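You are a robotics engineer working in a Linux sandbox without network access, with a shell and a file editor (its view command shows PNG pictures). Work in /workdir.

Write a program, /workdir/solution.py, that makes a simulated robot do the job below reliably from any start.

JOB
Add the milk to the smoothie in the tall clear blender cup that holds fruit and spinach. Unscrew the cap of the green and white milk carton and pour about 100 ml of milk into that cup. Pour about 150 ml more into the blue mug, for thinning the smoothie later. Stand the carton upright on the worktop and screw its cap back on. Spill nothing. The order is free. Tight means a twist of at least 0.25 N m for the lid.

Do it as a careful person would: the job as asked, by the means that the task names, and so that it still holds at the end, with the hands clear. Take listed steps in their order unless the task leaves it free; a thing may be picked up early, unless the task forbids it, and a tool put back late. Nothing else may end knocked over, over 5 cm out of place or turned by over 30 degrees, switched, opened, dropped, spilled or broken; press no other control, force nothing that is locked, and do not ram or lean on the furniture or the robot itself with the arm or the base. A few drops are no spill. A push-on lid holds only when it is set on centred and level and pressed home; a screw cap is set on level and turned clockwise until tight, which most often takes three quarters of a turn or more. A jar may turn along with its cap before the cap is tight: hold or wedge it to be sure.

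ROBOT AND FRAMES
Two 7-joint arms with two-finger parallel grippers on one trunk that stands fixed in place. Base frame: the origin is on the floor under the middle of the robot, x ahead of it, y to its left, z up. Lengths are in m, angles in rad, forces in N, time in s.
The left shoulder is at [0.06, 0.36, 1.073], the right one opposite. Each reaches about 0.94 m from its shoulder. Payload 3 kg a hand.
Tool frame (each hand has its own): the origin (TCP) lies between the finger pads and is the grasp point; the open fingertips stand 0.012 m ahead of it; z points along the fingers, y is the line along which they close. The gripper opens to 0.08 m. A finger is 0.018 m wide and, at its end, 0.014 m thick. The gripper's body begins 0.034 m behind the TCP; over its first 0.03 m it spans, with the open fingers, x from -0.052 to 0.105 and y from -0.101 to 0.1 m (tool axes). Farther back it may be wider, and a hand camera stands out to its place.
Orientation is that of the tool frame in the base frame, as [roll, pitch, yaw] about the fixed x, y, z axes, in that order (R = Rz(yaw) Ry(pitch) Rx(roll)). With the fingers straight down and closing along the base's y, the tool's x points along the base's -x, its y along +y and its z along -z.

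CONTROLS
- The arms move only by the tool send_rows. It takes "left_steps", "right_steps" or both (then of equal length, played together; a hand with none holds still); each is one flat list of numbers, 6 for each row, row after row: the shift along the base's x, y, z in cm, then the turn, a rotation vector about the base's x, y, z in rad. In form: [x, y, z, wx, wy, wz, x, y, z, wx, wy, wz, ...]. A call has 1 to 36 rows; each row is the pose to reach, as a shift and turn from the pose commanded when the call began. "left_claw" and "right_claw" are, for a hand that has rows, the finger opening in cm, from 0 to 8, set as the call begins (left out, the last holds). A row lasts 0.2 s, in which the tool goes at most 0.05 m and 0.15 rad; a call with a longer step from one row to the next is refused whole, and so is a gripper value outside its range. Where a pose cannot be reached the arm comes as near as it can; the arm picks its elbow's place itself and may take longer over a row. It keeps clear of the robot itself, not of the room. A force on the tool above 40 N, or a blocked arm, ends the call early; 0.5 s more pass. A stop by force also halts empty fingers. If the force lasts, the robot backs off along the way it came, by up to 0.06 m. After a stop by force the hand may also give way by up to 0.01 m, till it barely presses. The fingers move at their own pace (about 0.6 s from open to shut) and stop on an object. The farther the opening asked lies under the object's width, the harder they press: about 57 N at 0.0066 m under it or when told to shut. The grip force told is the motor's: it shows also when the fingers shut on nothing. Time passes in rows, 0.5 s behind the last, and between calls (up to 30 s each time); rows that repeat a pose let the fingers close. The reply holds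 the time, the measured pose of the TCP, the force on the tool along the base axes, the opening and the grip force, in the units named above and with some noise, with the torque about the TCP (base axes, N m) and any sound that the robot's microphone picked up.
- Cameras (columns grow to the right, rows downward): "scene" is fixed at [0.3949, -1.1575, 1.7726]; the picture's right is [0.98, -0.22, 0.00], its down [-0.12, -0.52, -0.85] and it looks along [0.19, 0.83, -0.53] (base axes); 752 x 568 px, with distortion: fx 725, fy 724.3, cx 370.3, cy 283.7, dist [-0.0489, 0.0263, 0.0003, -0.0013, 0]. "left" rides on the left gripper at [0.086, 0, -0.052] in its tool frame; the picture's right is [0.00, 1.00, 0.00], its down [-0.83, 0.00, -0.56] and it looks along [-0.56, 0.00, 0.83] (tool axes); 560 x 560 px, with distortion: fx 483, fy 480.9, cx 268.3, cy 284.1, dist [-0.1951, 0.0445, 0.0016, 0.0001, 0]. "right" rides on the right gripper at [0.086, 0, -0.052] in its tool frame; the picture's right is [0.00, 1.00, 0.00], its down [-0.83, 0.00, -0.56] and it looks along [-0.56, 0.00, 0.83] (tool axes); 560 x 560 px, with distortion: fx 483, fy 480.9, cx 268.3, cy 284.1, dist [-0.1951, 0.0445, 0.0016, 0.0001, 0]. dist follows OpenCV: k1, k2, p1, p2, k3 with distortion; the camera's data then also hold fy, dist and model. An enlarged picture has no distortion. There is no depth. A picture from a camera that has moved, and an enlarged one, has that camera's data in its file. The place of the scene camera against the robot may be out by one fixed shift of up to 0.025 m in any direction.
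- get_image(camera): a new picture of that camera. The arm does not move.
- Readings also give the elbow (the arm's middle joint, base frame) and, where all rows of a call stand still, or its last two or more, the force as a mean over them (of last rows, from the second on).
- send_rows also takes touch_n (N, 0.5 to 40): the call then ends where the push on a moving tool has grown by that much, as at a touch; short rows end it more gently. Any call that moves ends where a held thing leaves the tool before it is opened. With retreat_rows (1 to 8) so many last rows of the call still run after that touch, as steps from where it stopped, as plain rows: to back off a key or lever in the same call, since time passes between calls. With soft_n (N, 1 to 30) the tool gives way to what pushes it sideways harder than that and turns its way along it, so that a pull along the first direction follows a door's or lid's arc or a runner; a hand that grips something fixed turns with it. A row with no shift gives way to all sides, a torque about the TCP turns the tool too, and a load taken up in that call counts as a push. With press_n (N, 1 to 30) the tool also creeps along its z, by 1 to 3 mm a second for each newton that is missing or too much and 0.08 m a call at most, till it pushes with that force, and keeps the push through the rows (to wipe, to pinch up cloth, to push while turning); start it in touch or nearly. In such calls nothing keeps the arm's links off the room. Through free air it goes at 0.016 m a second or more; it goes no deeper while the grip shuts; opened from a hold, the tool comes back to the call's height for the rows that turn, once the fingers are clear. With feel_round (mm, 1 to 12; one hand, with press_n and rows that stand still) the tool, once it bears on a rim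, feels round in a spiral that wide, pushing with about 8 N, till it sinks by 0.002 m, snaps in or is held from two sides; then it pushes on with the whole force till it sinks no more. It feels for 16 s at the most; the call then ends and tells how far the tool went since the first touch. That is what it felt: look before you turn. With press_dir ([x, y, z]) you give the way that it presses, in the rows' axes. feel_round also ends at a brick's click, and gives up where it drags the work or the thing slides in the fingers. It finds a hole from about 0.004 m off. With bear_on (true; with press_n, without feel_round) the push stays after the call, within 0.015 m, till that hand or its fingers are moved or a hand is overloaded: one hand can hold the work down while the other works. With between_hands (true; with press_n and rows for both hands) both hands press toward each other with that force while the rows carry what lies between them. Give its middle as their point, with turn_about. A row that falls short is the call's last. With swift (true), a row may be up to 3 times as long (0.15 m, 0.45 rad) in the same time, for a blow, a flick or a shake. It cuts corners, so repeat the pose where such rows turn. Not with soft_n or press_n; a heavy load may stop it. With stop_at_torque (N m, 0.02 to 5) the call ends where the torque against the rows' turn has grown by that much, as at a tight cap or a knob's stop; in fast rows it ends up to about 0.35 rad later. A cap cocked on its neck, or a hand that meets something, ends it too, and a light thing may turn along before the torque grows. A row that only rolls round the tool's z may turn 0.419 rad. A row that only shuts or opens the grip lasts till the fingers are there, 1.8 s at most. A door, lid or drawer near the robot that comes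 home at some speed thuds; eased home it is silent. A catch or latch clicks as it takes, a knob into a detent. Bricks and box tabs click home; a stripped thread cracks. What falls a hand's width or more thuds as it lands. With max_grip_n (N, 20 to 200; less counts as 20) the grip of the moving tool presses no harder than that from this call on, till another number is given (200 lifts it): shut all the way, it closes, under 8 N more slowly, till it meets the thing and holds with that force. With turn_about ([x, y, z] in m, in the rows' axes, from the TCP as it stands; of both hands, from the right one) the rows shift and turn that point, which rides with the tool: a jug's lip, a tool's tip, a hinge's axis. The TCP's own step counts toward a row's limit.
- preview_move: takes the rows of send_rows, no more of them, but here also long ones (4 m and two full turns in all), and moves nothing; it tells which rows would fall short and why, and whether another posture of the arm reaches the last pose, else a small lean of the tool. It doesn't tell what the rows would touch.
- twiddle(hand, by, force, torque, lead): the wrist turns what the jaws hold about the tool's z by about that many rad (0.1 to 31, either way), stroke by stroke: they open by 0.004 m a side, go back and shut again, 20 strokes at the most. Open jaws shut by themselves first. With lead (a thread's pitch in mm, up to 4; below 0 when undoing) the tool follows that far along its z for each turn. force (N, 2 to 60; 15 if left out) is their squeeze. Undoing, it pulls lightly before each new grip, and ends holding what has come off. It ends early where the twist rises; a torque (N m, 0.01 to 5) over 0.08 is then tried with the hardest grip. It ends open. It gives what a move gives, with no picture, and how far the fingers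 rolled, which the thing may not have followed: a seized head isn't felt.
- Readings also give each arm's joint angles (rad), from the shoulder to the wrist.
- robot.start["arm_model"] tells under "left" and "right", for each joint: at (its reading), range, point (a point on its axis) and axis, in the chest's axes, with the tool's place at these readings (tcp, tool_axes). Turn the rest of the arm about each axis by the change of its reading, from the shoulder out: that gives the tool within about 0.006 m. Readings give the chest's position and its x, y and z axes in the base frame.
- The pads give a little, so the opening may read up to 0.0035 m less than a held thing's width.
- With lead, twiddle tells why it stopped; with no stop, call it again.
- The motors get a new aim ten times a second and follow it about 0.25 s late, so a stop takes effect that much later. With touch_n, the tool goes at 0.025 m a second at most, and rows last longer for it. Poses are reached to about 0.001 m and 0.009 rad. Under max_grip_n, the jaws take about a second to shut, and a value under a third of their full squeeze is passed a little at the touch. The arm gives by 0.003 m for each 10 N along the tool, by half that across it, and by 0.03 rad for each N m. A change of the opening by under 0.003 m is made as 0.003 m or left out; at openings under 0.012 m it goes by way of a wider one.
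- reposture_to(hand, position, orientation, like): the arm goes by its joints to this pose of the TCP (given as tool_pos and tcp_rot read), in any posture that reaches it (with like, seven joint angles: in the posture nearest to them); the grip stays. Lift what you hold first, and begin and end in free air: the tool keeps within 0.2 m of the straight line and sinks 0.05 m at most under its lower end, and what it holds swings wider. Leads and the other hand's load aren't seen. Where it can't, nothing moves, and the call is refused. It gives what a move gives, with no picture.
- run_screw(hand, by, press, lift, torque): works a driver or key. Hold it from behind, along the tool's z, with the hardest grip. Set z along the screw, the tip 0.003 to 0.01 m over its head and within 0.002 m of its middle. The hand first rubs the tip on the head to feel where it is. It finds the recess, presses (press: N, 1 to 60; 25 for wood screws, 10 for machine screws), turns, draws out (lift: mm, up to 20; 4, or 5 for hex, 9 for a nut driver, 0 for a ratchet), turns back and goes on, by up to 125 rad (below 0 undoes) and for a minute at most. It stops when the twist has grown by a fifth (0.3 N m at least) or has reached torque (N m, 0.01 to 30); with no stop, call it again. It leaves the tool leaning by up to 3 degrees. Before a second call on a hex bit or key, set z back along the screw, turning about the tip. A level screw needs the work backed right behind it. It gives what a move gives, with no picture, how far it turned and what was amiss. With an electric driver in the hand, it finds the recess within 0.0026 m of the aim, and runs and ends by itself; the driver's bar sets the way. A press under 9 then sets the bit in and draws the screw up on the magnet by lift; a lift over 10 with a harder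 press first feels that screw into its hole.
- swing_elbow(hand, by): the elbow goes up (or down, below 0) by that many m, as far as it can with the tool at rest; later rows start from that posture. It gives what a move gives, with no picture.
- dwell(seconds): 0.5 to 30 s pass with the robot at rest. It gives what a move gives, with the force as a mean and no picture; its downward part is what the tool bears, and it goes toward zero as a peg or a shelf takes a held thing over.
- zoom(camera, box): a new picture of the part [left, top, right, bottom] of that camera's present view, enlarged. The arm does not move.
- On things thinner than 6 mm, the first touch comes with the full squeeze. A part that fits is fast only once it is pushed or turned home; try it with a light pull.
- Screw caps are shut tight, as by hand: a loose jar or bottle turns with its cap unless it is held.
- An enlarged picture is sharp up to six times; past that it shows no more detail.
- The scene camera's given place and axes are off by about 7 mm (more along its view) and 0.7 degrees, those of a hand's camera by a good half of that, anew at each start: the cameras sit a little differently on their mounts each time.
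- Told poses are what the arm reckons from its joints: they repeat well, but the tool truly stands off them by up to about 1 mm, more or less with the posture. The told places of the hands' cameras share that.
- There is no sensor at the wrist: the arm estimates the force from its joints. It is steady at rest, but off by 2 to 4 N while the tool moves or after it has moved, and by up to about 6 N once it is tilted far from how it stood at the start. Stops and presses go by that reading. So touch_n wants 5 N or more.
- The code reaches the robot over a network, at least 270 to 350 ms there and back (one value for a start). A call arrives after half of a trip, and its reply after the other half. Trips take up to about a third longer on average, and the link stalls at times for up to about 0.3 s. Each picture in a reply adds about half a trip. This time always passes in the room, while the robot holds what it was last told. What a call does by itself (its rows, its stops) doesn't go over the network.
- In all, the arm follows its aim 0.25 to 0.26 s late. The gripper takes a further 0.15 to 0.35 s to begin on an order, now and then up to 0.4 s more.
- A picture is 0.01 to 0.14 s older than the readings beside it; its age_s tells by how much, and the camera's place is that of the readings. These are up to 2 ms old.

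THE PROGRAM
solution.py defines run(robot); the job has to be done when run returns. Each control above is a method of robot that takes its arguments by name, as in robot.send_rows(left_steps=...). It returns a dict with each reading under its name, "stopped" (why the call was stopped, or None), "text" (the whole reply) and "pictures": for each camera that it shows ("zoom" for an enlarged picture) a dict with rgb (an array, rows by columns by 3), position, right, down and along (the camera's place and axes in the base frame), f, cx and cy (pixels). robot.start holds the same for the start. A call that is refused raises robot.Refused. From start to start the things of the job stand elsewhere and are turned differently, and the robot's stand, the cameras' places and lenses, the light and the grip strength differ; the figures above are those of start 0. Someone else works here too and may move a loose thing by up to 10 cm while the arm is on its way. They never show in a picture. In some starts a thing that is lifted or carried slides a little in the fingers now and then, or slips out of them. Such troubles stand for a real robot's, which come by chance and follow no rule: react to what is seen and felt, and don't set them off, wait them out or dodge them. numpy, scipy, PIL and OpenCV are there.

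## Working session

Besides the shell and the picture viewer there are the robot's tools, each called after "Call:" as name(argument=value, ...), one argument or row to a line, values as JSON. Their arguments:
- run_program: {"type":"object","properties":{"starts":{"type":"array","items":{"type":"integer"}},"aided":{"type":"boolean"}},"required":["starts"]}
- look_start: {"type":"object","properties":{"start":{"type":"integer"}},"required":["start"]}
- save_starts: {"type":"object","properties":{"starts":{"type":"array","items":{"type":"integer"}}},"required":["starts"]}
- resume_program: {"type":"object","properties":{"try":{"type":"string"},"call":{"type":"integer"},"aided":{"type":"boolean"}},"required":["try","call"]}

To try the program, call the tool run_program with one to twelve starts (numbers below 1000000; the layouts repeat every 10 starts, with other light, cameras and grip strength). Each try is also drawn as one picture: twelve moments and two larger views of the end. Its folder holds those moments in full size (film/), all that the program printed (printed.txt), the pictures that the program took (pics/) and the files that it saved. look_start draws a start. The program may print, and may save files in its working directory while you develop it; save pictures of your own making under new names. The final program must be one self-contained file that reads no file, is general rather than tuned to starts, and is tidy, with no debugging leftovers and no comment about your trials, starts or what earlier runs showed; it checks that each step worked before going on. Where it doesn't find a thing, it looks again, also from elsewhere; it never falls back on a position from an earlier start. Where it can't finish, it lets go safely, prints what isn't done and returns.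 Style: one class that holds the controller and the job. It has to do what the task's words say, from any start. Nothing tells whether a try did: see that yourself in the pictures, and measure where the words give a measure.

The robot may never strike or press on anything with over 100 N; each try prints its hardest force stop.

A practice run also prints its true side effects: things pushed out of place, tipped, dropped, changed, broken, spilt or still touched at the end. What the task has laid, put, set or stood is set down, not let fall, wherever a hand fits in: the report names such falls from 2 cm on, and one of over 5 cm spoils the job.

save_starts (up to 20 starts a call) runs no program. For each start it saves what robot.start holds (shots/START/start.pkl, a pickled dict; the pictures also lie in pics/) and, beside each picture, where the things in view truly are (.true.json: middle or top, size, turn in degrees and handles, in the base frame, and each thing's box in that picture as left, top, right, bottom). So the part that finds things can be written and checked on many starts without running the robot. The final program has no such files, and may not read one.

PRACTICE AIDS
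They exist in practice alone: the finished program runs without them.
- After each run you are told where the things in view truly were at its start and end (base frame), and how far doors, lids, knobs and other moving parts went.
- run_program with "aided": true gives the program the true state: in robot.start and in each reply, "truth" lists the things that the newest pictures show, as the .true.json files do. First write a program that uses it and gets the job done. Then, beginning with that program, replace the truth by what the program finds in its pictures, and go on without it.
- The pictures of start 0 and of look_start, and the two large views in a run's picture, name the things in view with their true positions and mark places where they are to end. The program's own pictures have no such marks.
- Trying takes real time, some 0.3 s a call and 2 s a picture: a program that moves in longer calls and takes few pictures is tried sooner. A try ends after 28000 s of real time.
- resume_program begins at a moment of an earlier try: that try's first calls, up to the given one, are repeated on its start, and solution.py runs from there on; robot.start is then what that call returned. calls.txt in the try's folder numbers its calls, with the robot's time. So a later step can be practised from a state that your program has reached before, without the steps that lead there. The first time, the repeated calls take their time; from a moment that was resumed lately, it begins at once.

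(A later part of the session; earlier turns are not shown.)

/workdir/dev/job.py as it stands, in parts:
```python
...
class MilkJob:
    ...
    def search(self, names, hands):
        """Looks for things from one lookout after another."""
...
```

```bash
cd /workdir/dev && cat > sh2.py <<'E'
import sys,re
d='../runs/'+sys.argv[1]; a,b=int(sys.argv[2]),int(sys.argv[3]); n=0
for l in open(d+'/log.txt'):
    m=re.match(r'(\d+) t ([\d.]+) \(\d+\) (\S*) (\w+) (\w+) (.*)\|(.*)',l)
    if m:
        n=int(m[1])
        if not a<=n<=b or m[4] in('get_image','zoom'): continue
        r=m[6]; g=re.match(r'(\[.*?\]) (\[.*?\]) F(\[.*?\]) T(\[.*?\]) w(\S+) g(\S+) q(\[.*?\])(.*)',r)
        ex=re.sub(r'"\w+ joints allow.*?\]','',g[8]); ex=re.sub(r"[{}']|out of reach, approached as far as the arm can|\(1 is at the shoulder\)|; the commanded pose is now the measured one","",ex).strip(' ,')[:130]
        f=lambda s,k:'['+','.join('%.*f'%(k,float(x)) for x in s[1:-1].split(','))+']'
        tr=' '.join(re.findall(r'(?:milk|lid)\[.*?\] y\S+ t\S+',m[7])).replace(', ',',')
        print(n,m[3].replace('/travel','').split('/',1)[-1][:24],m[5][0],f(g[1],3),'F'+f(g[3],0),'w%.0f'%(1e3*float(g[5])),'q'+f(g[7],1) if 'q' in sys.argv[4:] else '',ex,tr if 't' in sys.argv[4:] else '')
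    elif a<=n<=b and '##' in l and 'n' in sys.argv[4:]: print('    ',l.strip().split(' {')[0][:80],re.findall(r"'carton': \[.*?\]",l))
E
python3 sh2.py 010_start69 47 109 t n
```

```text
47 release_carton/set_claw r [0.570,-0.007,1.025] F[-2,1,-2] w80   milk[0.57,-0.001,1.016] y90.0 t0 lid[0.649,0.119,0.905] y-24.0 t0
48 release_carton r [0.571,-0.092,1.025] F[-2,2,-3] w80   milk[0.57,-0.001,1.016] y90.0 t0 lid[0.649,0.119,0.905] y-24.0 t0
49 go_to_lookout l [0.390,0.250,1.430] F[-0,2,-0] w50   milk[0.57,-0.001,1.016] y90.0 t0 lid[0.649,0.119,0.905] y-24.0 t0
50 withdraw r [0.569,-0.221,1.201] F[-1,0,-0] w80   milk[0.57,-0.001,1.016] y90.0 t0
51 go_to_lookout r [0.390,-0.270,1.429] F[0,-0,-1] w80   milk[0.57,-0.001,1.016] y90.0 t0
52 go_to_lookout l [0.390,0.250,1.430] F[-0,1,-1] w50   milk[0.57,-0.001,1.016] y90.0 t0
     ## scan['left', ['cap', 'mug']] -> [] ["'carton': [0.5724, -0.0015]"]
54 pick_up_cap/set_claw l [0.390,0.250,1.430] F[-0,1,-1] w50   milk[0.57,-0.001,1.016] y90.0 t0
55 move_clear l [0.654,0.119,0.974] F[-1,1,1] w50   milk[0.57,-0.001,1.016] y90.0 t0 lid[0.649,0.119,0.905] y-24.0 t0
58 pick_up_cap l [0.650,0.121,0.938] F[-1,2,2] w50   milk[0.57,-0.001,1.016] y90.0 t0 lid[0.649,0.119,0.905] y-24.0 t0
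59 fetch_cap/pick_up_cap l [0.651,0.120,0.914] F[-2,0,2] w50   milk[0.57,-0.001,1.016] y90.0 t0 lid[0.649,0.119,0.905] y-24.0 t0
60 pick_up_cap/set_claw l [0.651,0.119,0.914] F[-2,1,2] w26   milk[0.57,-0.001,1.016] y90.0 t0 lid[0.65,0.119,0.906] y-24.0 t0
61 pick_up_cap l [0.651,0.121,0.964] F[-0,0,-1] w26   milk[0.57,-0.001,1.016] y90.0 t0 lid[0.65,0.12,0.956] y-24.0 t0
     ## pick_up_cap[] -> left ["'carton': [0.5724, -0.0015]"]
62 go_to_lookout l [0.390,0.249,1.429] F[1,-1,1] w26   milk[0.57,-0.001,1.016] y90.0 t0 lid[0.392,0.25,1.421] y90.0 t5
63 go_to_lookout r [0.390,-0.270,1.430] F[-1,0,-1] w80   milk[0.57,-0.001,1.016] y90.0 t0 lid[0.392,0.249,1.421] y90.0 t5
     ## scan['right', ['carton']] -> [] ["'carton': [0.574, -0.0023]"]
65 sight_carton r [0.573,-0.002,1.220] F[-1,-0,0] w80   milk[0.57,-0.001,1.016] y90.0 t0 lid[0.392,0.249,1.421] y90.0 t5
67 sight_carton r [0.570,0.001,1.220] F[-1,0,0] w80   milk[0.57,-0.001,1.016] y90.0 t0 lid[0.392,0.25,1.421] y90.0 t5
69 sight_carton r [0.572,0.000,1.169] F[-1,1,1] w80   milk[0.57,-0.001,1.016] y90.0 t0 lid[0.392,0.25,1.421] y90.0 t5
     ## sight_carton['right'] -> True ["'carton': [0.5704, -0.0006]"]
71 carry_by_top r [0.571,-0.001,1.162] F[-1,0,2] w80   milk[0.57,-0.001,1.016] y90.0 t0 lid[0.392,0.249,1.421] y90.0 t5
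     ## glance['right'] -> 0.0002239028994051754 ["'carton': [0.5706, -0.0005]"]
73 take_carton/carry_by_top r [0.570,-0.000,1.106] F[-1,-0,1] w80   milk[0.57,-0.001,1.016] y90.0 t0 lid[0.392,0.249,1.421] y90.0 t5
74 carry_by_top/set_claw r [0.570,-0.000,1.107] F[-1,-0,2] w66   milk[0.57,-0.001,1.016] y90.0 t0 lid[0.392,0.249,1.421] y90.0 t5
     ## scan['left', ['mug', 'cup']] -> [] ["'carton': [0.5706, -0.0005]"]
     ## choose_spot[] -> None ["'carton': [0.5706, -0.0005]"]
76 carry_by_top/carry r [0.570,-0.001,1.129] F[-1,0,-8] w66   milk[0.571,-0.001,1.038] y90.0 t0 lid[0.392,0.249,1.421] y90.0 t5
77 carry_by_top/carry r [0.569,0.001,1.128] F[-1,-1,-8] w66   milk[0.569,0.0,1.038] y90.0 t0 lid[0.393,0.249,1.421] y90.0 t5
78 carry_by_top/lower_carto r [0.569,0.000,1.107] F[-1,-1,-1] w66   milk[0.569,0.0,1.017] y90.0 t0 lid[0.392,0.249,1.421] y90.0 t5
     ## lower_carton[] -> 0.00019999999999997797 ["'carton': [0.5706, -0.0005]"]
79 carry_by_top/set_claw r [0.569,0.000,1.107] F[0,-0,1] w80   milk[0.569,0.0,1.016] y90.0 t0 lid[0.392,0.249,1.421] y90.0 t5
80 carry_by_top r [0.569,-0.000,1.174] F[-2,0,1] w80   milk[0.569,0.0,1.016] y90.0 t0 lid[0.392,0.249,1.421] y90.0 t5
81 take_carton/set_claw r [0.569,-0.000,1.174] F[-2,0,1] w80   milk[0.569,0.0,1.016] y90.0 t0 lid[0.392,0.249,1.421] y90.0 t5
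82 take_carton r [0.569,-0.215,1.191] F[-1,-0,0] w80   milk[0.569,0.0,1.016] y90.0 t0 lid[0.392,0.25,1.421] y90.0 t5
83 take_carton r [0.569,-0.089,1.024] F[-3,1,-3] w80   milk[0.569,0.0,1.016] y90.0 t0 lid[0.392,0.25,1.422] y90.0 t5
84 move_watcher l [0.573,-0.001,1.195] F[0,0,-0] w26   milk[0.569,0.0,1.016] y90.0 t0 lid[0.574,0.0,1.187] y90.0 t0
     ## glance['left'] -> 0.0018317697580208432 ["'carton': [0.5705, -0.0011]"]
86 close_from_side r [0.571,-0.061,1.025] F[-3,1,-3] w80   milk[0.569,0.0,1.016] y90.0 t0 lid[0.575,0.0,1.187] y90.0 t0
     ## glance['left'] -> 0.00010545922634323518 ["'carton': [0.5704, -0.0011]"]
88 hold_from_side/close_fro r [0.571,-0.006,1.025] F[-3,0,-2] w80   milk[0.569,0.0,1.016] y90.0 t0 lid[0.575,0.0,1.187] y90.0 t0
89 close_from_side/set_claw r [0.570,-0.006,1.026] F[-4,0,-2] w67   milk[0.57,0.0,1.017] y91.0 t0 lid[0.575,0.0,1.187] y90.0 t0
     ## glance['left'] -> 0.002098365219292938 ["'carton': [0.5725, -0.001]"]
91 move_watcher l [0.577,-0.001,1.195] F[0,0,0] w26   milk[0.57,0.0,1.017] y91.0 t0 lid[0.578,0.0,1.187] y90.0 t0
     ## glance['left'] -> 0.00015077367881013924 ["'carton': [0.5726, -0.0009]"]
     ## held_cap[] -> [-0.004 -0.     0.003 -0.023] ["'carton': [0.5726, -0.0009]"]
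95 set_cap_on l [0.572,-0.001,1.151] F[1,0,0] w26   milk[0.57,0.0,1.017] y91.0 t0 lid[0.574,0.0,1.143] y90.0 t0
96 screw_on/set_cap_on l [0.572,-0.001,1.147] F[-1,0,6] w26   milk[0.57,0.0,1.017] y91.0 t0 lid[0.574,-0.001,1.139] y90.0 t0
97 screw_on l [0.559,-0.006,1.151] F[-0,-1,2] w11  stopped: the grip shut on nothing, fingers rolled: 4.363, strokes: 2 milk[0.571,0.0,1.017] y91.0 t0 lid[0.557,-0.004,1.137] y-86.0 t85
98 screw_on l [0.559,-0.006,1.181] F[1,2,-2] w11   milk[0.57,0.0,1.017] y91.0 t0 lid[0.558,-0.003,1.166] y-84.0 t86
99 screw_on l [0.573,-0.001,1.169] F[-0,0,2] w11   milk[0.57,0.0,1.017] y91.0 t0 lid[0.571,-0.001,1.154] y-10.0 t87
100 unscrew l [0.572,-0.001,1.161] F[2,1,3] w44   milk[0.57,0.0,1.017] y91.0 t0 lid[0.571,0.0,1.145] y-35.0 t81
101 screw_on/unscrew l [0.573,-0.001,1.138] F[-0,0,2] w44   milk[0.57,0.0,1.017] y91.0 t0 lid[0.571,0.0,1.145] y-35.0 t81
102 screw_on/unscrew l [0.571,-0.000,1.142] F[-2,0,-0] w34  heard: crack, fingers rolled: -9.006, strokes: 4 milk[0.571,0.001,1.017] y92.0 t0 lid[0.574,0.007,1.146] y-72.0 t132
103 screw_on/unscrew l [0.570,0.001,1.143] F[-0,-0,2] w32  stopped: it turns too hard, or the strokes slip, at about 0.73 N m, heard: thud, thud, thud, fingers rolled: -5.76, strokes: 5 milk[0.571,0.001,1.016] y93.0 t0
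104 screw_on/unscrew l [0.570,0.000,1.148] F[-2,2,0] w29  stopped: it turns too hard, or the strokes slip, at about 0.50 N m, fingers rolled: -3.979, strokes: 5 milk[0.57,0.002,1.017] y92.0 t1
105 go_to_lookout l [0.390,0.250,1.430] F[-1,1,-0] w29   milk[0.57,0.002,1.017] y92.0 t1
106 withdraw r [0.569,-0.220,1.201] F[0,1,-8] w55   milk[0.57,-0.226,1.192] y176.0 t90
107 go_to_lookout r [0.389,-0.270,1.429] F[0,0,-7] w55   milk[0.385,-0.27,1.419] y3.0 t84
108 free_left_hand/set_claw l [0.389,0.250,1.430] F[-0,1,0] w80   milk[0.386,-0.27,1.419] y4.0 t84
109 go_to_lookout l [0.390,0.249,1.430] F[-0,2,0] w80   milk[0.386,-0.27,1.419] y4.0 t84
```

View /workdir/runs/010_start69/film.png

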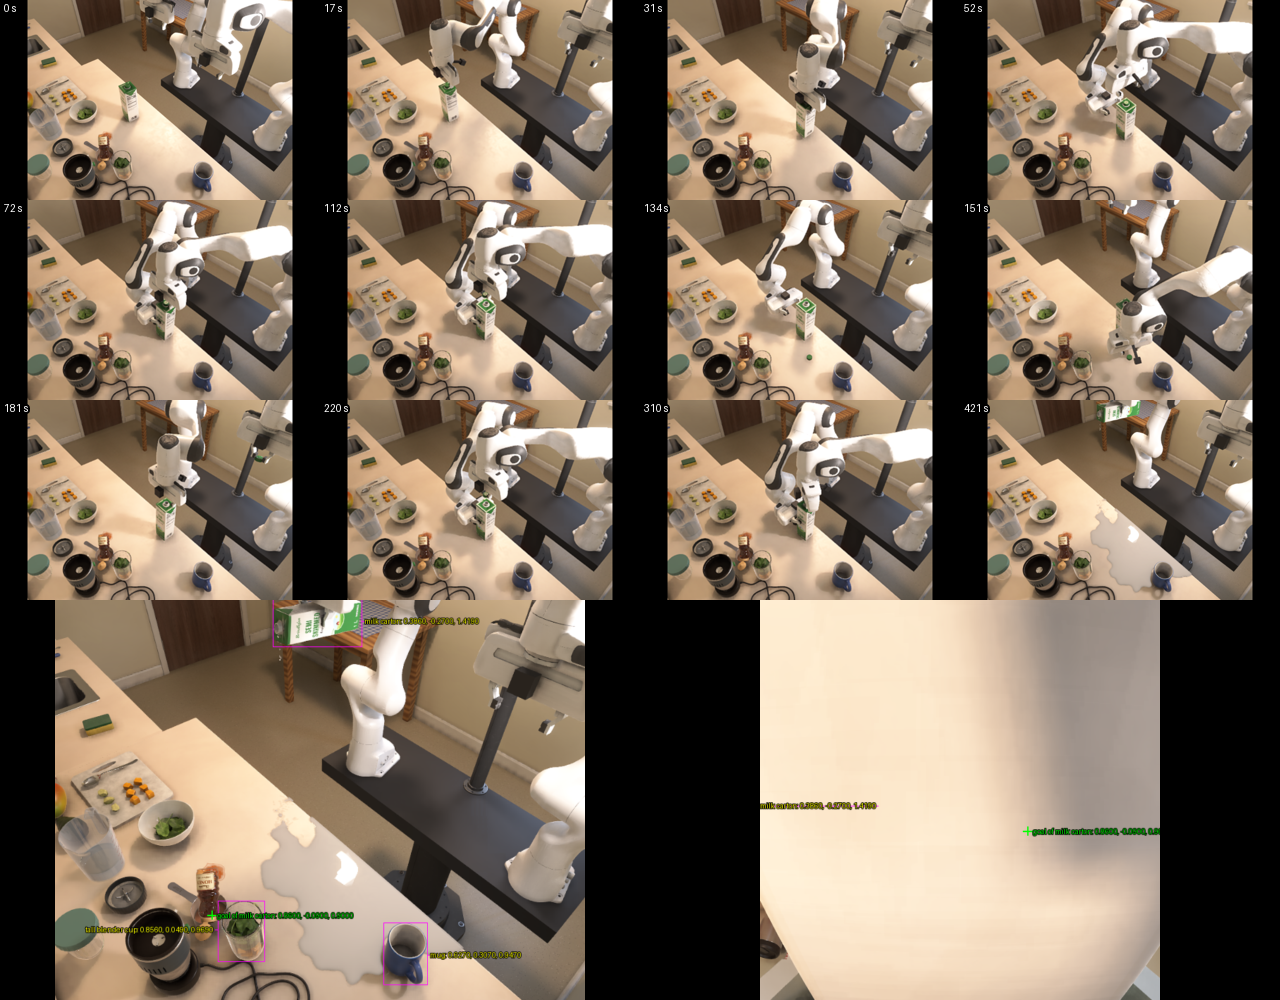

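```bash
cd /workdir/dev && python3 sh2.py 010_start69 24 46 t n | cut -c1-170; echo; for d in 008_start40 008_start42 008_start43 008_start44 008_start47 008_start48 008_start49 010_start64 010_start65; do python3 sh2.py $d 1 400 t | grep -E "set_cap_on" | tail -1 | cut -c1-170; done
```

```text
24 take_carton r [0.568,-0.089,1.025] F[-3,1,-2] w80   milk[0.57,-0.001,1.016] y90.0 t0 lid[0.57,-0.001,1.131] y90.0 t0
25 sight_carton l [0.569,-0.000,1.221] F[0,0,0] w80   milk[0.57,-0.001,1.016] y90.0 t0 lid[0.57,-0.001,1.131] y90.0 t0
27 sight_carton l [0.571,-0.002,1.220] F[0,-0,-0] w80   milk[0.57,-0.001,1.016] y90.0 t0 lid[0.57,-0.001,1.131] y90.0 t0
29 sight_carton l [0.571,-0.002,1.169] F[-1,2,2] w80   milk[0.57,-0.001,1.016] y90.0 t0 lid[0.57,-0.001,1.131] y90.0 t0
     ## sight_carton['left'] -> True ["'carton': [0.5711, -0.0017]"]
31 close_from_side r [0.572,-0.062,1.025] F[-3,0,-2] w80   milk[0.57,-0.001,1.016] y90.0 t0 lid[0.57,-0.001,1.131] y90.0 t0
     ## glance['left'] -> 0.00021640590240783864 ["'carton': [0.5713, -0.0017]"]
33 hold_from_side/close_fro r [0.571,-0.007,1.025] F[-3,1,-1] w80   milk[0.57,-0.001,1.016] y90.0 t0 lid[0.57,-0.001,1.131] y90.0 t0
34 close_from_side/set_claw r [0.570,-0.007,1.025] F[-3,2,-2] w66   milk[0.571,-0.001,1.017] y90.0 t0 lid[0.571,-0.001,1.131] y90.0 t0
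     ## glance['left'] -> 0.0011181751939886814 ["'carton': [0.5724, -0.0015]"]
36 unscrew l [0.572,-0.002,1.160] F[-2,-0,2] w45   milk[0.571,-0.001,1.017] y90.0 t0 lid[0.571,-0.001,1.131] y90.0 t0
37 open_carton/unscrew l [0.572,-0.001,1.139] F[0,0,2] w45   milk[0.571,-0.001,1.017] y90.0 t0 lid[0.571,-0.001,1.131] y90.0 t0
38 open_carton/unscrew l [0.570,-0.002,1.148] F[0,1,-0] w26  stopped: it has come off its thread and is still held, fingers rolled: -7.33, strokes: 3 milk[0.571,-0.001,1.
39 unscrew l [0.570,-0.002,1.179] F[-0,1,-1] w26   milk[0.571,-0.001,1.016] y90.0 t0 lid[0.571,-0.001,1.171] y151.0 t1
40 move_watcher l [0.577,-0.002,1.195] F[-0,-1,-0] w26   milk[0.571,-0.001,1.017] y90.0 t0 lid[0.578,-0.001,1.187] y90.0 t1
     ## held_cap[] -> [-0.004 -0.001  0.003 -0.026] ["'carton': [0.5724, -0.0015]"]
43 move_clear l [0.649,0.120,0.938] F[-0,1,1] w26   milk[0.57,-0.001,1.017] y90.0 t0 lid[0.649,0.12,0.931] y-24.0 t1
44 open_carton/put_cap_down l [0.649,0.120,0.914] F[1,0,2] w26   milk[0.57,-0.001,1.017] y90.0 t0 lid[0.649,0.119,0.906] y-24.0 t1
45 put_cap_down/set_claw l [0.649,0.120,0.914] F[1,0,2] w50   milk[0.57,-0.001,1.017] y90.0 t0 lid[0.649,0.119,0.905] y-24.0 t0
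46 move_clear l [0.649,0.120,1.163] F[-1,-1,-0] w50   milk[0.57,-0.001,1.017] y90.0 t0 lid[0.649,0.119,0.905] y-24.0 t0

166 screw_on/set_cap_on l [0.573,-0.000,1.146] F[-2,1,6] w26   milk[0.569,0.0,1.017] y-90.0 t1 lid[0.573,0.0,1.139] y-102.0 t1
116 screw_on/set_cap_on l [0.571,-0.001,1.146] F[-0,-0,6] w26   milk[0.571,0.0,1.017] y0.0 t0 lid[0.57,-0.001,1.138] y1.0 t1
126 screw_on/set_cap_on l [0.570,-0.083,1.147] F[0,1,4] w26   milk[0.568,-0.081,1.017] y1.0 t0 lid[0.57,-0.082,1.138] y0.0 t0
128 screw_on/set_cap_on l [0.581,-0.090,1.142] F[-1,3,4] w26   milk[0.581,-0.089,1.017] y0.0 t0 lid[0.581,-0.09,1.134] y0.0 t0
120 screw_on/set_cap_on l [0.599,-0.001,1.145] F[1,-1,5] w26   milk[0.599,-0.002,1.017] y0.0 t0 lid[0.598,-0.002,1.138] y0.0 t1
120 screw_on/set_cap_on l [0.568,0.002,1.142] F[0,0,6] w26   milk[0.567,0.0,1.017] y0.0 t1 lid[0.567,0.001,1.134] y0.0 t1
128 screw_on/set_cap_on l [0.570,-0.001,1.147] F[1,1,6] w26   milk[0.57,0.001,1.017] y90.0 t0 lid[0.57,-0.001,1.139] y107.0 t1
66 screw_on/set_cap_on l [0.583,-0.088,1.144] F[0,1,6] w26   milk[0.585,-0.088,1.017] y0.0 t0 lid[0.585,-0.088,1.134] y-1.0 t0
88 screw_on/set_cap_on l [0.570,0.001,1.143] F[0,1,6] w26  stops so far: 1 milk[0.569,0.001,1.017] y-179.0 t0 lid[0.569,0.001,1.134] y-180.0 t0
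```

```bash
cd /workdir/dev && python3 sh2.py 010_start60 42 70 q | cut -c1-210; echo; python3 sh2.py 010_start65 54 76 q | cut -c1-210; for s in 62 67; do grep -h "scan\['.*cap" ../runs/010_start$s/log.txt | sed "s/{.*'cap'/cap/; s/yaw.*//" | tail -2;  grep -h " lid\[" ../runs/010_start$s/log.txt | tail -1 | sed 's/.*lid/lid/' | cut -c1-45; done; grep "##" ../runs/010_start63/log.txt | tail -1 | cut -c1-330
```

```text
42 sight_carton l [0.573,-0.001,1.220] F[1,-1,0] w80 q[0.6,0.2,0.0,1.4,-0.0,1.5,-1.0] stops so far: 1, the hardest at 40 N 
44 sight_carton l [0.573,-0.003,1.220] F[0,-0,-1] w80 q[0.7,0.2,-0.1,1.4,0.0,1.5,0.6] stops so far: 1, the hardest at 40 N 
46 sight_carton l [0.571,-0.006,1.168] F[1,-1,0] w80 q[0.7,0.2,-0.1,1.5,0.0,1.4,0.6] stops so far: 1, the hardest at 40 N 
48 close_from_side r [0.573,-0.065,1.025] F[0,-1,0] w80 q[0.6,0.3,-0.5,2.2,1.8,1.6,-2.5] stops so far: 1, the hardest at 40 N 
50 hold_from_side/close_fro r [0.574,-0.010,1.025] F[0,-1,0] w80 q[0.7,0.4,-0.5,2.1,1.9,1.5,-2.5] stops so far: 1, the hardest at 40 N 
51 close_from_side/set_claw r [0.574,-0.010,1.026] F[1,-1,3] w67 q[0.7,0.4,-0.5,2.1,1.9,1.5,-2.5] stops so far: 1, the hardest at 40 N 
53 unscrew l [0.575,-0.005,1.160] F[1,0,0] w45 q[0.7,0.2,-0.1,1.6,0.0,1.4,0.6] stops so far: 1, the hardest at 40 N 
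54 open_carton/unscrew l [0.575,-0.005,1.138] F[1,-1,1] w45 q[0.7,0.2,-0.1,1.6,0.0,1.3,0.6] stops so far: 1, the hardest at 40 N 
55 open_carton/unscrew l [0.574,-0.005,1.148] F[1,-0,-1] w26 q[0.6,0.2,-0.0,1.6,0.0,1.3,1.7] stopped: it has come off its thread and is still held, stops so far: 1, the hardest at 40 N, fingers rolled: -7.33, s
56 unscrew l [0.574,-0.005,1.178] F[0,0,-0] w26 q[0.6,0.2,-0.0,1.5,0.0,1.4,1.7] stops so far: 1, the hardest at 40 N 
57 move_watcher l [0.579,-0.005,1.195] F[-0,-0,1] w26 q[0.6,0.2,0.1,1.4,-0.0,1.5,0.6] stops so far: 1, the hardest at 40 N 
60 move_clear l [0.718,0.101,0.950] F[1,-1,-1] w26 q[0.4,0.6,0.0,1.5,0.0,1.0,0.4] stopped: stopped in row 14 (left hand): the arm was blocked, , stops so far: 2, the hardest at 40 N, stopped in row 14 (left han
61 release_carton/set_claw r [0.574,-0.011,1.025] F[0,1,-0] w80 q[0.7,0.4,-0.5,2.1,1.9,1.5,-2.5] stops so far: 2, the hardest at 40 N 
62 release_carton r [0.574,-0.097,1.025] F[-0,1,-0] w80 q[0.6,0.3,-0.5,2.2,1.8,1.6,-2.5] stops so far: 2, the hardest at 40 N 
63 go_to_lookout l [0.391,0.250,1.429] F[1,-1,0] w26 q[0.3,-0.5,0.0,1.6,-0.0,1.9,0.3] stops so far: 2, the hardest at 40 N 
64 withdraw r [0.573,-0.220,1.200] F[-1,-0,0] w80 q[0.6,-0.1,-0.3,1.9,-0.0,1.4,-1.3] stops so far: 2, the hardest at 40 N 
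65 go_to_lookout r [0.390,-0.270,1.430] F[-0,-2,-1] w80 q[0.4,-0.5,-0.1,1.6,-0.1,1.9,0.3] stops so far: 2, the hardest at 40 N 
66 move_clear l [0.715,0.101,0.950] F[1,0,2] w26 q[0.4,0.6,0.0,1.5,-0.0,1.0,0.4] stopped: stopped in row 23 (left hand): the arm was blocked (forearm on something outside), , stops so far: 3, the hardest at 40 

54 serve/pick_up_cap l [0.654,0.119,0.913] F[-0,-2,1] w50 q[0.3,0.5,0.1,1.9,-0.1,0.8,-1.6]  
55 pick_up_cap/set_claw l [0.654,0.119,0.913] F[1,-2,1] w26 q[0.3,0.5,0.1,1.9,-0.1,0.8,-1.6]  
56 pick_up_cap l [0.654,0.119,0.963] F[0,-2,-0] w26 q[0.2,0.4,0.1,1.8,-0.1,0.9,-1.6]  
57 go_to_lookout l [0.390,0.250,1.430] F[0,-1,-1] w26 q[0.0,-0.5,0.2,1.6,0.1,1.9,0.2]  
58 release_carton/set_claw r [0.569,-0.005,1.025] F[2,-1,-1] w80 q[0.3,0.3,-0.0,2.1,1.8,1.4,-2.5]  
59 release_carton r [0.570,-0.090,1.025] F[4,0,-0] w80 q[0.2,0.3,-0.1,2.2,1.7,1.5,-2.5]  
60 go_to_lookout l [0.390,0.250,1.430] F[-1,-1,0] w26 q[0.0,-0.5,0.2,1.6,0.1,1.9,0.2]  
61 withdraw r [0.570,-0.220,1.200] F[2,1,-2] w80 q[0.2,-0.1,0.0,1.9,0.0,1.4,-1.3]  
62 go_to_lookout r [0.390,-0.270,1.430] F[3,1,-1] w80 q[0.0,-0.5,0.2,1.6,0.1,1.9,0.2]  
63 pass_cap l [0.485,0.154,1.346] F[1,-3,-2] w26 q[0.7,-0.7,-0.2,2.5,0.1,0.2,-1.0]  
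64 pass_cap l [0.515,0.124,1.321] F[2,-2,-4] w26 q[1.4,-0.9,-0.8,2.5,-0.0,-0.1,-1.5] stopped: stopped in row 8 (left hand): the arm was blocked, , stops so far: 1, stopped in row 8 (left hand): the arm was bloc
65 go_to_lookout l [0.390,0.250,1.431] F[0,-3,-2] w26 q[0.1,-0.5,0.2,1.6,0.1,1.9,0.2] stops so far: 1 
66 go_to_lookout r [0.390,-0.270,1.429] F[2,1,-2] w80 q[0.0,-0.5,0.2,1.6,0.1,1.9,0.2] stops so far: 1 
68 take_carton/set_claw r [0.390,-0.270,1.429] F[2,1,-2] w80 q[0.0,-0.5,0.2,1.6,0.1,1.9,0.2] stops so far: 1 
69 take_carton r [0.569,-0.215,1.192] F[2,3,-1] w80 q[0.2,-0.1,0.0,1.9,0.1,1.3,-1.4] stops so far: 1 
70 take_carton r [0.569,-0.090,1.025] F[2,-1,-3] w80 q[0.2,0.3,-0.1,2.2,1.7,1.5,-2.5] stops so far: 1 
71 move_watcher l [0.574,0.003,1.195] F[-1,-3,1] w26 q[0.2,0.2,0.5,1.5,-0.1,1.5,0.7] stops so far: 1 
73 close_from_side r [0.570,-0.060,1.025] F[2,-1,-2] w80 q[0.3,0.3,-0.1,2.2,1.7,1.5,-2.5] stops so far: 1 
75 hold_from_side/close_fro r [0.570,-0.005,1.025] F[2,-1,-2] w80 q[0.3,0.3,-0.0,2.1,1.8,1.4,-2.5] stops so far: 1 
76 close_from_side/set_claw r [0.569,-0.004,1.025] F[0,-1,0] w62 q[0.3,0.3,-0.0,2.1,1.8,1.4,-2.5] stops so far: 1 
   ## scan['left', ['cap', 'mug']] -> [] cap: [0.63, 0.0687]} 
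   ## scan['left', ['cap']] -> [] cap: [0.63, 0.0697]} 
lid[0.629, 0.068, 0.905] y-47.0 t0 mug[0.575,
   ## scan['left', ['cap', 'mug']] -> [] cap: [0.662, 0.0542]} 
   ## scan['left', ['cap']] -> [] cap: [0.662, 0.0549]} 
lid[0.661, 0.056, 0.905] y-80.0 t180 mug[0.63
   ## held_cap[] -> [-0.004 -0.     0.004 -0.047] {'mug': [0.588, 0.0643], 'cup': [0.81, 0.0043], 'carton': [0.5569, -0.0804]} yaw 0.6 handle 80 edge 0.44000000000000006 spot [ 0.555 -0.08 ] 1.5707963267948966 mount {'left': [-0.4, 1.2, 1.3, 0.9, -3.4, -0.3], 'right': [-1.7, -1.1, 3.2, 0.1, -6.2, 0.4]}
```

```bash
cd /workdir/dev && python3 sh2.py 010_start60 8 41 t n | cut -c1-250 | grep -v sight_carton; cat > t51.py <<'E'
import glob,re,numpy as np
np.set_printoptions(precision=1,suppress=True,floatmode='fixed')
A=lambda s:np.array(eval(s))
for d in sorted(glob.glob('../runs/00[89]_start*')+glob.glob('../runs/010_start*')):
    est=None; o=d[-2:]
    for l in open(d+'/log.txt'):
        m=re.search(r"##.*'carton': (\[.*?\])",l)
        if m: est=A(m[1])
        m=re.match(r'\d+ t \S+ \S+ (\S+) (\w+) left (\[.*?\]) (\[.*?\])',l); lid=re.search(r'lid(\[.*?\])',l)
        if m and lid:
            p=A(m[3]); t=A(lid[1])
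            if 'come off' in l: o+=' | off: tcp-est %s lid-tcp %s'%(1e3*(p[:2]-est),1e3*(t-p))
            if m[1].endswith('screw_on/set_cap_on'): o+=' | set: lid-tcp %s z %.0f'%(1e3*(t-p),1e3*t[2]-1100); t0=t
            if 'rose to' in l and 'end:' not in o: o+=' end: lid0-lid %s'%(1e3*(t0-t)[:2])
    print(o[:200])
E
python3 t51.py
```

```text
12 carry_by_top r [0.634,-0.488,1.162] F[1,-1,2] w80   milk[0.634,-0.488,1.016] y-69.0 t0 lid[0.634,-0.488,1.131] y-69.0 t0
     ## glance['right'] -> 0.0004190581739660332 ["'carton': [0.6338, -0.4885]"]
14 take_carton/carry_by_top r [0.633,-0.488,1.107] F[0,-2,1] w80   milk[0.634,-0.488,1.016] y-69.0 t0 lid[0.634,-0.488,1.131] y-69.0 t0
15 carry_by_top/set_claw r [0.633,-0.488,1.107] F[-0,-1,1] w66   milk[0.634,-0.488,1.016] y-69.0 t0 lid[0.634,-0.488,1.131] y-69.0 t0
     ## scan['left', ['mug', 'cup']] -> [] ["'carton': [0.6338, -0.4885]"]
     ## choose_spot[] -> None ["'carton': [0.6338, -0.4885]"]
17 carry_by_top/carry r [0.634,-0.488,1.129] F[0,0,-1] w70  stopped: stopped in row 4 (right hand): the force on the tool passed its limit at 40 N (the readings are from after the stop), , s milk[0.634,-0.487,1.017] y-69.0 t0 lid[0.634,-0.487,1.131] 
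18 carry_by_top/set_claw r [0.634,-0.488,1.129] F[-0,-1,-1] w80  stops so far: 1, the hardest at 40 N milk[0.634,-0.486,1.016] y-69.0 t0 lid[0.634,-0.486,1.131] y-69.0 t0
19 carry_by_top r [0.634,-0.488,1.198] F[-0,-2,-2] w80  stops so far: 1, the hardest at 40 N milk[0.634,-0.486,1.016] y-69.0 t0 lid[0.634,-0.486,1.131] y-69.0 t0
20 go_to_lookout l [0.390,0.250,1.430] F[0,0,0] w80  stops so far: 1, the hardest at 40 N milk[0.634,-0.486,1.016] y-69.0 t0 lid[0.634,-0.486,1.131] y-69.0 t0
21 go_to_lookout r [0.390,-0.270,1.430] F[1,0,-1] w80  stops so far: 1, the hardest at 40 N milk[0.634,-0.486,1.016] y-69.0 t0 lid[0.634,-0.486,1.131] y-69.0 t0
     ## scan['right', ['carton']] -> [] ["'carton': [0.628, -0.4831]"]
29 carry_by_top r [0.633,-0.486,1.162] F[-1,-2,1] w80  stops so far: 1, the hardest at 40 N milk[0.634,-0.486,1.016] y-69.0 t0 lid[0.634,-0.486,1.131] y-69.0 t0
     ## glance['right'] -> 0.0003736052516533014 ["'carton': [0.633, -0.487]"]
31 take_carton/carry_by_top r [0.633,-0.487,1.107] F[0,-1,0] w80  stops so far: 1, the hardest at 40 N milk[0.634,-0.486,1.016] y-69.0 t0 lid[0.634,-0.486,1.131] y-69.0 t0
32 carry_by_top/set_claw r [0.633,-0.487,1.107] F[0,-1,-0] w66  stops so far: 1, the hardest at 40 N milk[0.634,-0.486,1.017] y-69.0 t0 lid[0.634,-0.486,1.131] y-69.0 t0
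     ## scan['left', ['mug', 'cup']] -> [] ["'carton': [0.633, -0.487]"]
     ## choose_spot[] -> None ["'carton': [0.633, -0.487]"]
34 carry_by_top/carry r [0.633,-0.487,1.130] F[-1,-0,2] w66  stops so far: 1, the hardest at 40 N milk[0.633,-0.487,1.016] y-69.0 t0 lid[0.633,-0.487,1.131] y-69.0 t0
35 carry_by_top/carry r [0.573,-0.002,1.130] F[-0,-5,4] w66  stops so far: 1, the hardest at 40 N milk[0.573,-0.002,1.017] y-90.0 t1 lid[0.573,-0.001,1.131] y-90.0 t1
36 carry_by_top/lower_carto r [0.574,-0.002,1.130] F[0,-3,2] w66  stopped: "stopped in row 5 (right hand): the force on the tool changed by as much as was asked; the commanded pose now lies on the milk[0.573,-0.002,1.017] y-90.0 t1 lid[0.573,-0.001,1
     ## lower_carton[] -> 0.02279999999999993 ["'carton': [0.633, -0.487]"]
37 carry_by_top/set_claw r [0.573,0.000,1.130] F[0,-2,1] w80  stops so far: 1, the hardest at 40 N milk[0.573,-0.004,1.016] y-90.0 t0 lid[0.573,-0.004,1.131] y-90.0 t0
38 carry_by_top r [0.572,0.000,1.200] F[-0,-0,-1] w80  stops so far: 1, the hardest at 40 N milk[0.573,-0.004,1.016] y-90.0 t0 lid[0.573,-0.004,1.131] y-90.0 t0
39 take_carton/set_claw r [0.572,0.000,1.200] F[-0,-1,-1] w80  stops so far: 1, the hardest at 40 N milk[0.573,-0.004,1.016] y-90.0 t0 lid[0.573,-0.004,1.131] y-90.0 t0
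40 take_carton r [0.574,-0.216,1.191] F[-1,-1,1] w80  stops so far: 1, the hardest at 40 N milk[0.573,-0.004,1.016] y-90.0 t0 lid[0.573,-0.004,1.131] y-90.0 t0
41 take_carton r [0.573,-0.090,1.025] F[0,-1,0] w80  stops so far: 1, the hardest at 40 N milk[0.573,-0.004,1.016] y-90.0 t0 lid[0.573,-0.004,1.131] y-90.0 t0
40 | off: tcp-est [-2.2 -0.8] lid-tcp [ 0.6  1.0 -7.0] | set: lid-tcp [ 0.0  0.2 -6.7] z 39 end: lid0-lid [3.0 0.0]
41 | off: tcp-est [-1.3 -1.1] lid-tcp [ 0.1  0.1 -7.8] | set: lid-tcp [-0.7 -0.4 -8.6] z 39 end: lid0-lid [0.0 0.0] | off: tcp-est [ 0.5 -0.5] lid-tcp [-0.5 -0.9 -6.3] | set: lid-tcp [-0.1 -0.1 -6.2] 
42 | off: tcp-est [0.2 0.5] lid-tcp [-0.8 -0.9 -7.5] | set: lid-tcp [-1.0  0.1 -7.8] z 38 end: lid0-lid [-2.0  0.0]
43 | off: tcp-est [-0.9  0.3] lid-tcp [-0.2  0.2 -7.7] | set: lid-tcp [ 0.3  0.7 -8.7] z 38 end: lid0-lid [0.0 0.0]
44 | off: tcp-est [ 0.6 -0.6] lid-tcp [ 0.2 -0.3 -7.9] | set: lid-tcp [ 0.0 -0.2 -7.7] z 34 end: lid0-lid [ 0.0 -1.0]
45 | off: tcp-est [-0.5 -1.4] lid-tcp [-0.7  0.2 -7.4]
46
47 | off: tcp-est [0.1 0.3] lid-tcp [-0.8 -1.3 -6.7] | set: lid-tcp [-1.1 -0.9 -7.1] z 38 end: lid0-lid [-1.0  0.0]
48 | off: tcp-est [-0.7  0.5] lid-tcp [-0.4 -0.9 -8.4] | set: lid-tcp [-0.8 -0.9 -8.4] z 34 end: lid0-lid [0.0 0.0]
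49 | off: tcp-est [-0.5  0.4] lid-tcp [ 0.6 -0.1 -7.9] | set: lid-tcp [-0.4 -0.5 -7.6] z 39 end: lid0-lid [-1.0 -1.0]
50 | off: tcp-est [-0.4 -0.9] lid-tcp [ 0.5  0.7 -8.3]
51 | off: tcp-est [-0.7 -1.1] lid-tcp [-0.6 -0.4 -7.8]
52 | off: tcp-est [-1.9  0.2] lid-tcp [-0.1  0.7 -8.3]
53 | off: tcp-est [-1.6 -0.5] lid-tcp [ 1.1  1.0 -7.6]
55 | off: tcp-est [-0.4 -0.3] lid-tcp [ 0.1 -0.4 -7.9]
57 | off: tcp-est [-1.9  0.1] lid-tcp [-0.2  0.4 -8.0]
58 | off: tcp-est [-1.0  1.5] lid-tcp [-0.2 -0.9 -7.4]
59 | off: tcp-est [-0.9 -0.3] lid-tcp [ 0.3 -0.1 -6.0]
60 | off: tcp-est [-0.9  0.1] lid-tcp [-0.1  1.1 -7.6]
62 | off: tcp-est [-0.7 -1.5] lid-tcp [ 0.0  0.2 -8.5]
63 | off: tcp-est [-1.2 -0.3] lid-tcp [ 0.3  0.7 -8.1]
64 | off: tcp-est [0.9 0.4] lid-tcp [ 0.2  0.3 -7.7] | set: lid-tcp [ 2.5  0.1 -6.6] z 38 | set: lid-tcp [ 1.6  0.4 -9.9] z 34 end: lid0-lid [0.0 1.0]
65 | off: tcp-est [-1.0  0.8] lid-tcp [-0.5 -0.3 -7.6] | set: lid-tcp [ 1.2  0.0 -7.9] z 34 | set: lid-tcp [-0.5 -0.3 -9.4] z 34 end: lid0-lid [0.0 0.0]
67 | off: tcp-est [ 2.0 -0.4] lid-tcp [ 0.2  0.3 -7.4]
69 | off: tcp-est [-2.4 -0.5] lid-tcp [ 1.0  1.0 -8.4] | set: lid-tcp [ 2.0  0.1 -7.8] z 39
```

```bash
cd /workdir/dev && cat slides.py; python3 slides.py 007 2>&1 | tail -20 | cut -c1-200;  python3 slides.py 008 2>&1 | tail -20 | cut -c1-200
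```

```text
import re,sys,numpy as np,glob,warnings
warnings.filterwarnings('ignore')
from scipy.spatial.transform import Rotation as Rot
def parse(d):
    out=[]
    for l in open(d+'/log.txt'):
        m=re.match(r'(\d+) t ([\d.]+) \(\d+\) (\S*) (\w+) (\w+) (\[.*?\]) (\[.*?\]) F(\[.*?\]) T(\[.*?\]) w(\S+) g(\S+)',l)
        if not m: continue
        T={a:(np.array(eval(b)),float(c),float(e)) for a,b,c,e in re.findall(r'(milk|lid|mug|tall)(\[.*?\]) y(\S+) t(\S+)',l.split('|')[-1])}
        out.append(dict(n=int(m[1]),t=float(m[2]),where=m[3],ctl=m[4],h=m[5],p=np.array(eval(m[6])),R=Rot.from_euler('xyz',eval(m[7])).as_matrix(),w=float(m[10]),g=float(m[11]),T=T,l=l))
    return out
if __name__=='__main__':
  for d in sorted(glob.glob('../runs/%s*'%sys.argv[1])):
    s=''; prev={}; last={}
    for c in parse(d):
        for k in('mug','tall'):
            if k in c['T']:
                if k in last and np.linalg.norm(last[k]-c['T'][k][0])>0.003: s+='\n   %d t%.0f %s MOVED %s %s'%(c['n'],c['t'],c['where'].split('/')[0],k,np.round(1e3*(c['T'][k][0]-last[k])))
                last[k]=c['T'][k][0]
        k='milk' if c['w']>0.05 else 'lid'
        if c['g']>10 and k in c['T']:
            rel=(c['T'][k][0]-c['p'])@c['R']*1e3; up=np.degrees(np.arccos(np.clip(abs(c['R'][2]).max() if 0 else 1,-1,1)))
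            if c['h'] in prev and np.linalg.norm(rel-prev[c['h']])>2.5: s+='\n   %d t%.0f %s %s %s slid %s tilt %s w%s'%(c['n'],c['t'],c['where'].split('/')[0],c['h'],k,np.round(rel-prev[c['h']]),c['T'][k][2],c['w'])
            prev[c['h']]=rel
        else: prev.pop(c['h'],None)
        if 'milk' in c['T']:
            if 'milk' in last and not any(h in prev for h in prev if h=='right') and c['g']<10 and np.linalg.norm(last['milk']-c['T']['milk'][0])>0.008: s+='\n   %d t%.0f %s carton moved %s'%(c['n'],c['t'],c['where'].split('/')[0],np.round(1e3*(c['T']['milk'][0]-last['milk'])))
            last['milk']=c['T']['milk'][0]
        if c['ctl']=='twiddle': s+='\n   %d tw z%.4f %s lid %s'%(c['n'],c['p'][2],re.sub(r"['{}]|fingers |the |stopped: ",'',c['l'].split(' q[')[1].split(']',1)[1].split('|')[0])[:70].replace("'",''),c['T'].get('lid'))
    print(d[-8:],s.replace('array',''))
_start36 
   35 tw z1.1487  stopped: it has come off its thread and is still held, rolled: -7.33, lid (([ 5.68e-01, -1.00e-03,  1.14e+00]), -43.0, 0.0)
   62 tw z1.1397  stopped: twist at wrist rose to torque asked for, rolled: 6.301, stro lid (([5.680e-01, 1.000e-03, 1.131e+00]), -98.0, 0.0)
   74 t221 weigh left lid slid [-30. -13. -40.] tilt 0.0 w0.0
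   75 t228 weigh left lid slid [ 38. -69. -18.] tilt 0.0 w0.0
   76 t236 weigh left lid slid [ 43. -66. -19.] tilt 0.0 w0.0
   77 t244 weigh left lid slid [ 47. -64. -20.] tilt 0.0 w0.0
   78 t251 weigh left lid slid [ 45. -63. -22.] tilt 0.0 w0.0
   79 t259 weigh left lid slid [ 56. -58. -19.] tilt 0.0 w0.0
   80 t267 weigh left lid slid [ 53. -57. -20.] tilt 0.0 w0.0
   81 t274 weigh left lid slid [ 62. -50. -30.] tilt 0.0 w0.0
_start37 
   41 tw z1.1487  stopped: it has come off its thread and is still held, rolled: -7.505 lid (([0.607, 0.   , 1.141]), 70.0, 0.0)
   68 tw z1.1391  stopped: twist at wrist rose to torque asked for, rolled: 4.433, stro lid (([0.607, 0.   , 1.131]), 89.0, 0.0)
_start38 
   35 tw z1.1475  stopped: it has come off its thread and is still held, rolled: -7.33, lid (([0.571, 0.   , 1.14 ]), 61.0, 0.0)
   62 tw z1.1379  stopped: twist at wrist rose to torque asked for, rolled: 7.575, stro lid (([0.572, 0.   , 1.131]), -76.0, 0.0)
_start39 
   35 tw z1.1479  stopped: it has come off its thread and is still held, rolled: -7.33, lid (([ 0.565, -0.002,  1.14 ]), 137.0, 0.0)
   62 tw z1.1414  stopped: twist at wrist rose to torque asked for, rolled: 8.57, strok lid (([ 5.660e-01, -1.000e-03,  1.131e+00]), -64.0, 0.0)
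   150 t380 weigh left lid slid [ 41. -60. -14.] tilt 0.0 w0.0
   151 t387 weigh left lid slid [ 48. -56. -15.] tilt 0.0 w0.0
   152 t394 weigh left lid slid [ 48. -55. -14.] tilt 0.0 w0.0
   153 t401 weigh left lid slid [ 46. -57. -15.] tilt 0.0 w0.0
   172 t445 weigh MOVED mug [197. 164.  28.]
   172 t445 weigh left lid slid [ 290. -129.   29.] tilt 0.0 w0.0043
   173 t448 weigh MOVED mug [-1.  1. -9.]
   173 t448 weigh left lid slid [  4.   6. -15.] tilt 0.0 w0.0043
   174 t449 weigh MOVED mug [ 3.  0. -2.]
   182 t462 weigh MOVED mug [-7.  1.  1.]
   183 t467 weigh MOVED mug [-194. -167.    0.]
   183 t467 weigh left lid slid [-290.  123.   22.] tilt 0.0 w0.0043
   184 t470 weigh MOVED mug [  0.  -1. -18.]
   184 t470 weigh left lid slid [ -0.   4. -23.] tilt 0.0 w0.0043
   191 t488 weigh MOVED tall [-2. -5.  0.]
   192 t494 weigh MOVED tall [-34. 403.  41.]
   193 t497 weigh MOVED tall [  1.  -1. -23.]
   203 t518 weigh MOVED tall [  33. -406.    4.]
   204 t521 weigh MOVED tall [  0.   0. -21.]
   205 t522 weigh MOVED tall [-2. -4. -1.]
```

```bash
cd /workdir/dev && sed -i "s/        if c\['ctl'\]=='twiddle': s+=.*/        pass/; s/    for c in parse(d):/    for c in parse(d):\n        if c['where'].startswith('weigh') or '\/weigh' in c['where']: prev={}; last={}; continue/; s/if c\['g'\]>10 and k in c\['T'\]:/if c['g']>10 and c['w']>0.015 and k in c['T']:/; s/    print(d\[-8:\],s/    if s: print(d[-8:],s/" slides.py && for r in 007 008 009 010; do python3 slides.py $r | cut -c1-120; done
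```

```text
_start30 
   16 t33 carry_by_top right milk slid [ 2. -7. 17.] tilt 6.0 w0.0664
   50 t136 move_watcher left lid slid [7. 0. 0.] tilt 1.0 w0.0259
_start41 
   17 t30 take_carton right lid slid [  0.  -1. -87.] tilt 0.0 w0.0259
_start43 
   17 t28 take_carton right milk slid [-0. -0.  3.] tilt 0.0 w0.0659
_start45 
   17 t28 take_carton right milk slid [ 2.  1. 18.] tilt 0.0 w0.0647
_start47 
   115 t228 hover left lid slid [ 2. -1. -0.] tilt 0.0 w0.0258
_start58 
   17 t32 take_carton right milk slid [ 2.  0. 17.] tilt 0.0 w0.0642
   18 t34 take_carton carton moved [-45.  55.  -2.]
   19 t36 take_carton carton moved [  5. -10.  -2.]
_start60 
   34 t62 take_carton right milk slid [ 1. -1. 24.] tilt 0.0 w0.066
_start67 
   57 t148 serve left lid slid [ 0. -1.  2.] tilt 0.0 w0.0258
_start69 
   106 t414 free_right_hand right milk slid [-3. -1.  3.] tilt 90.0 w0.0552
```

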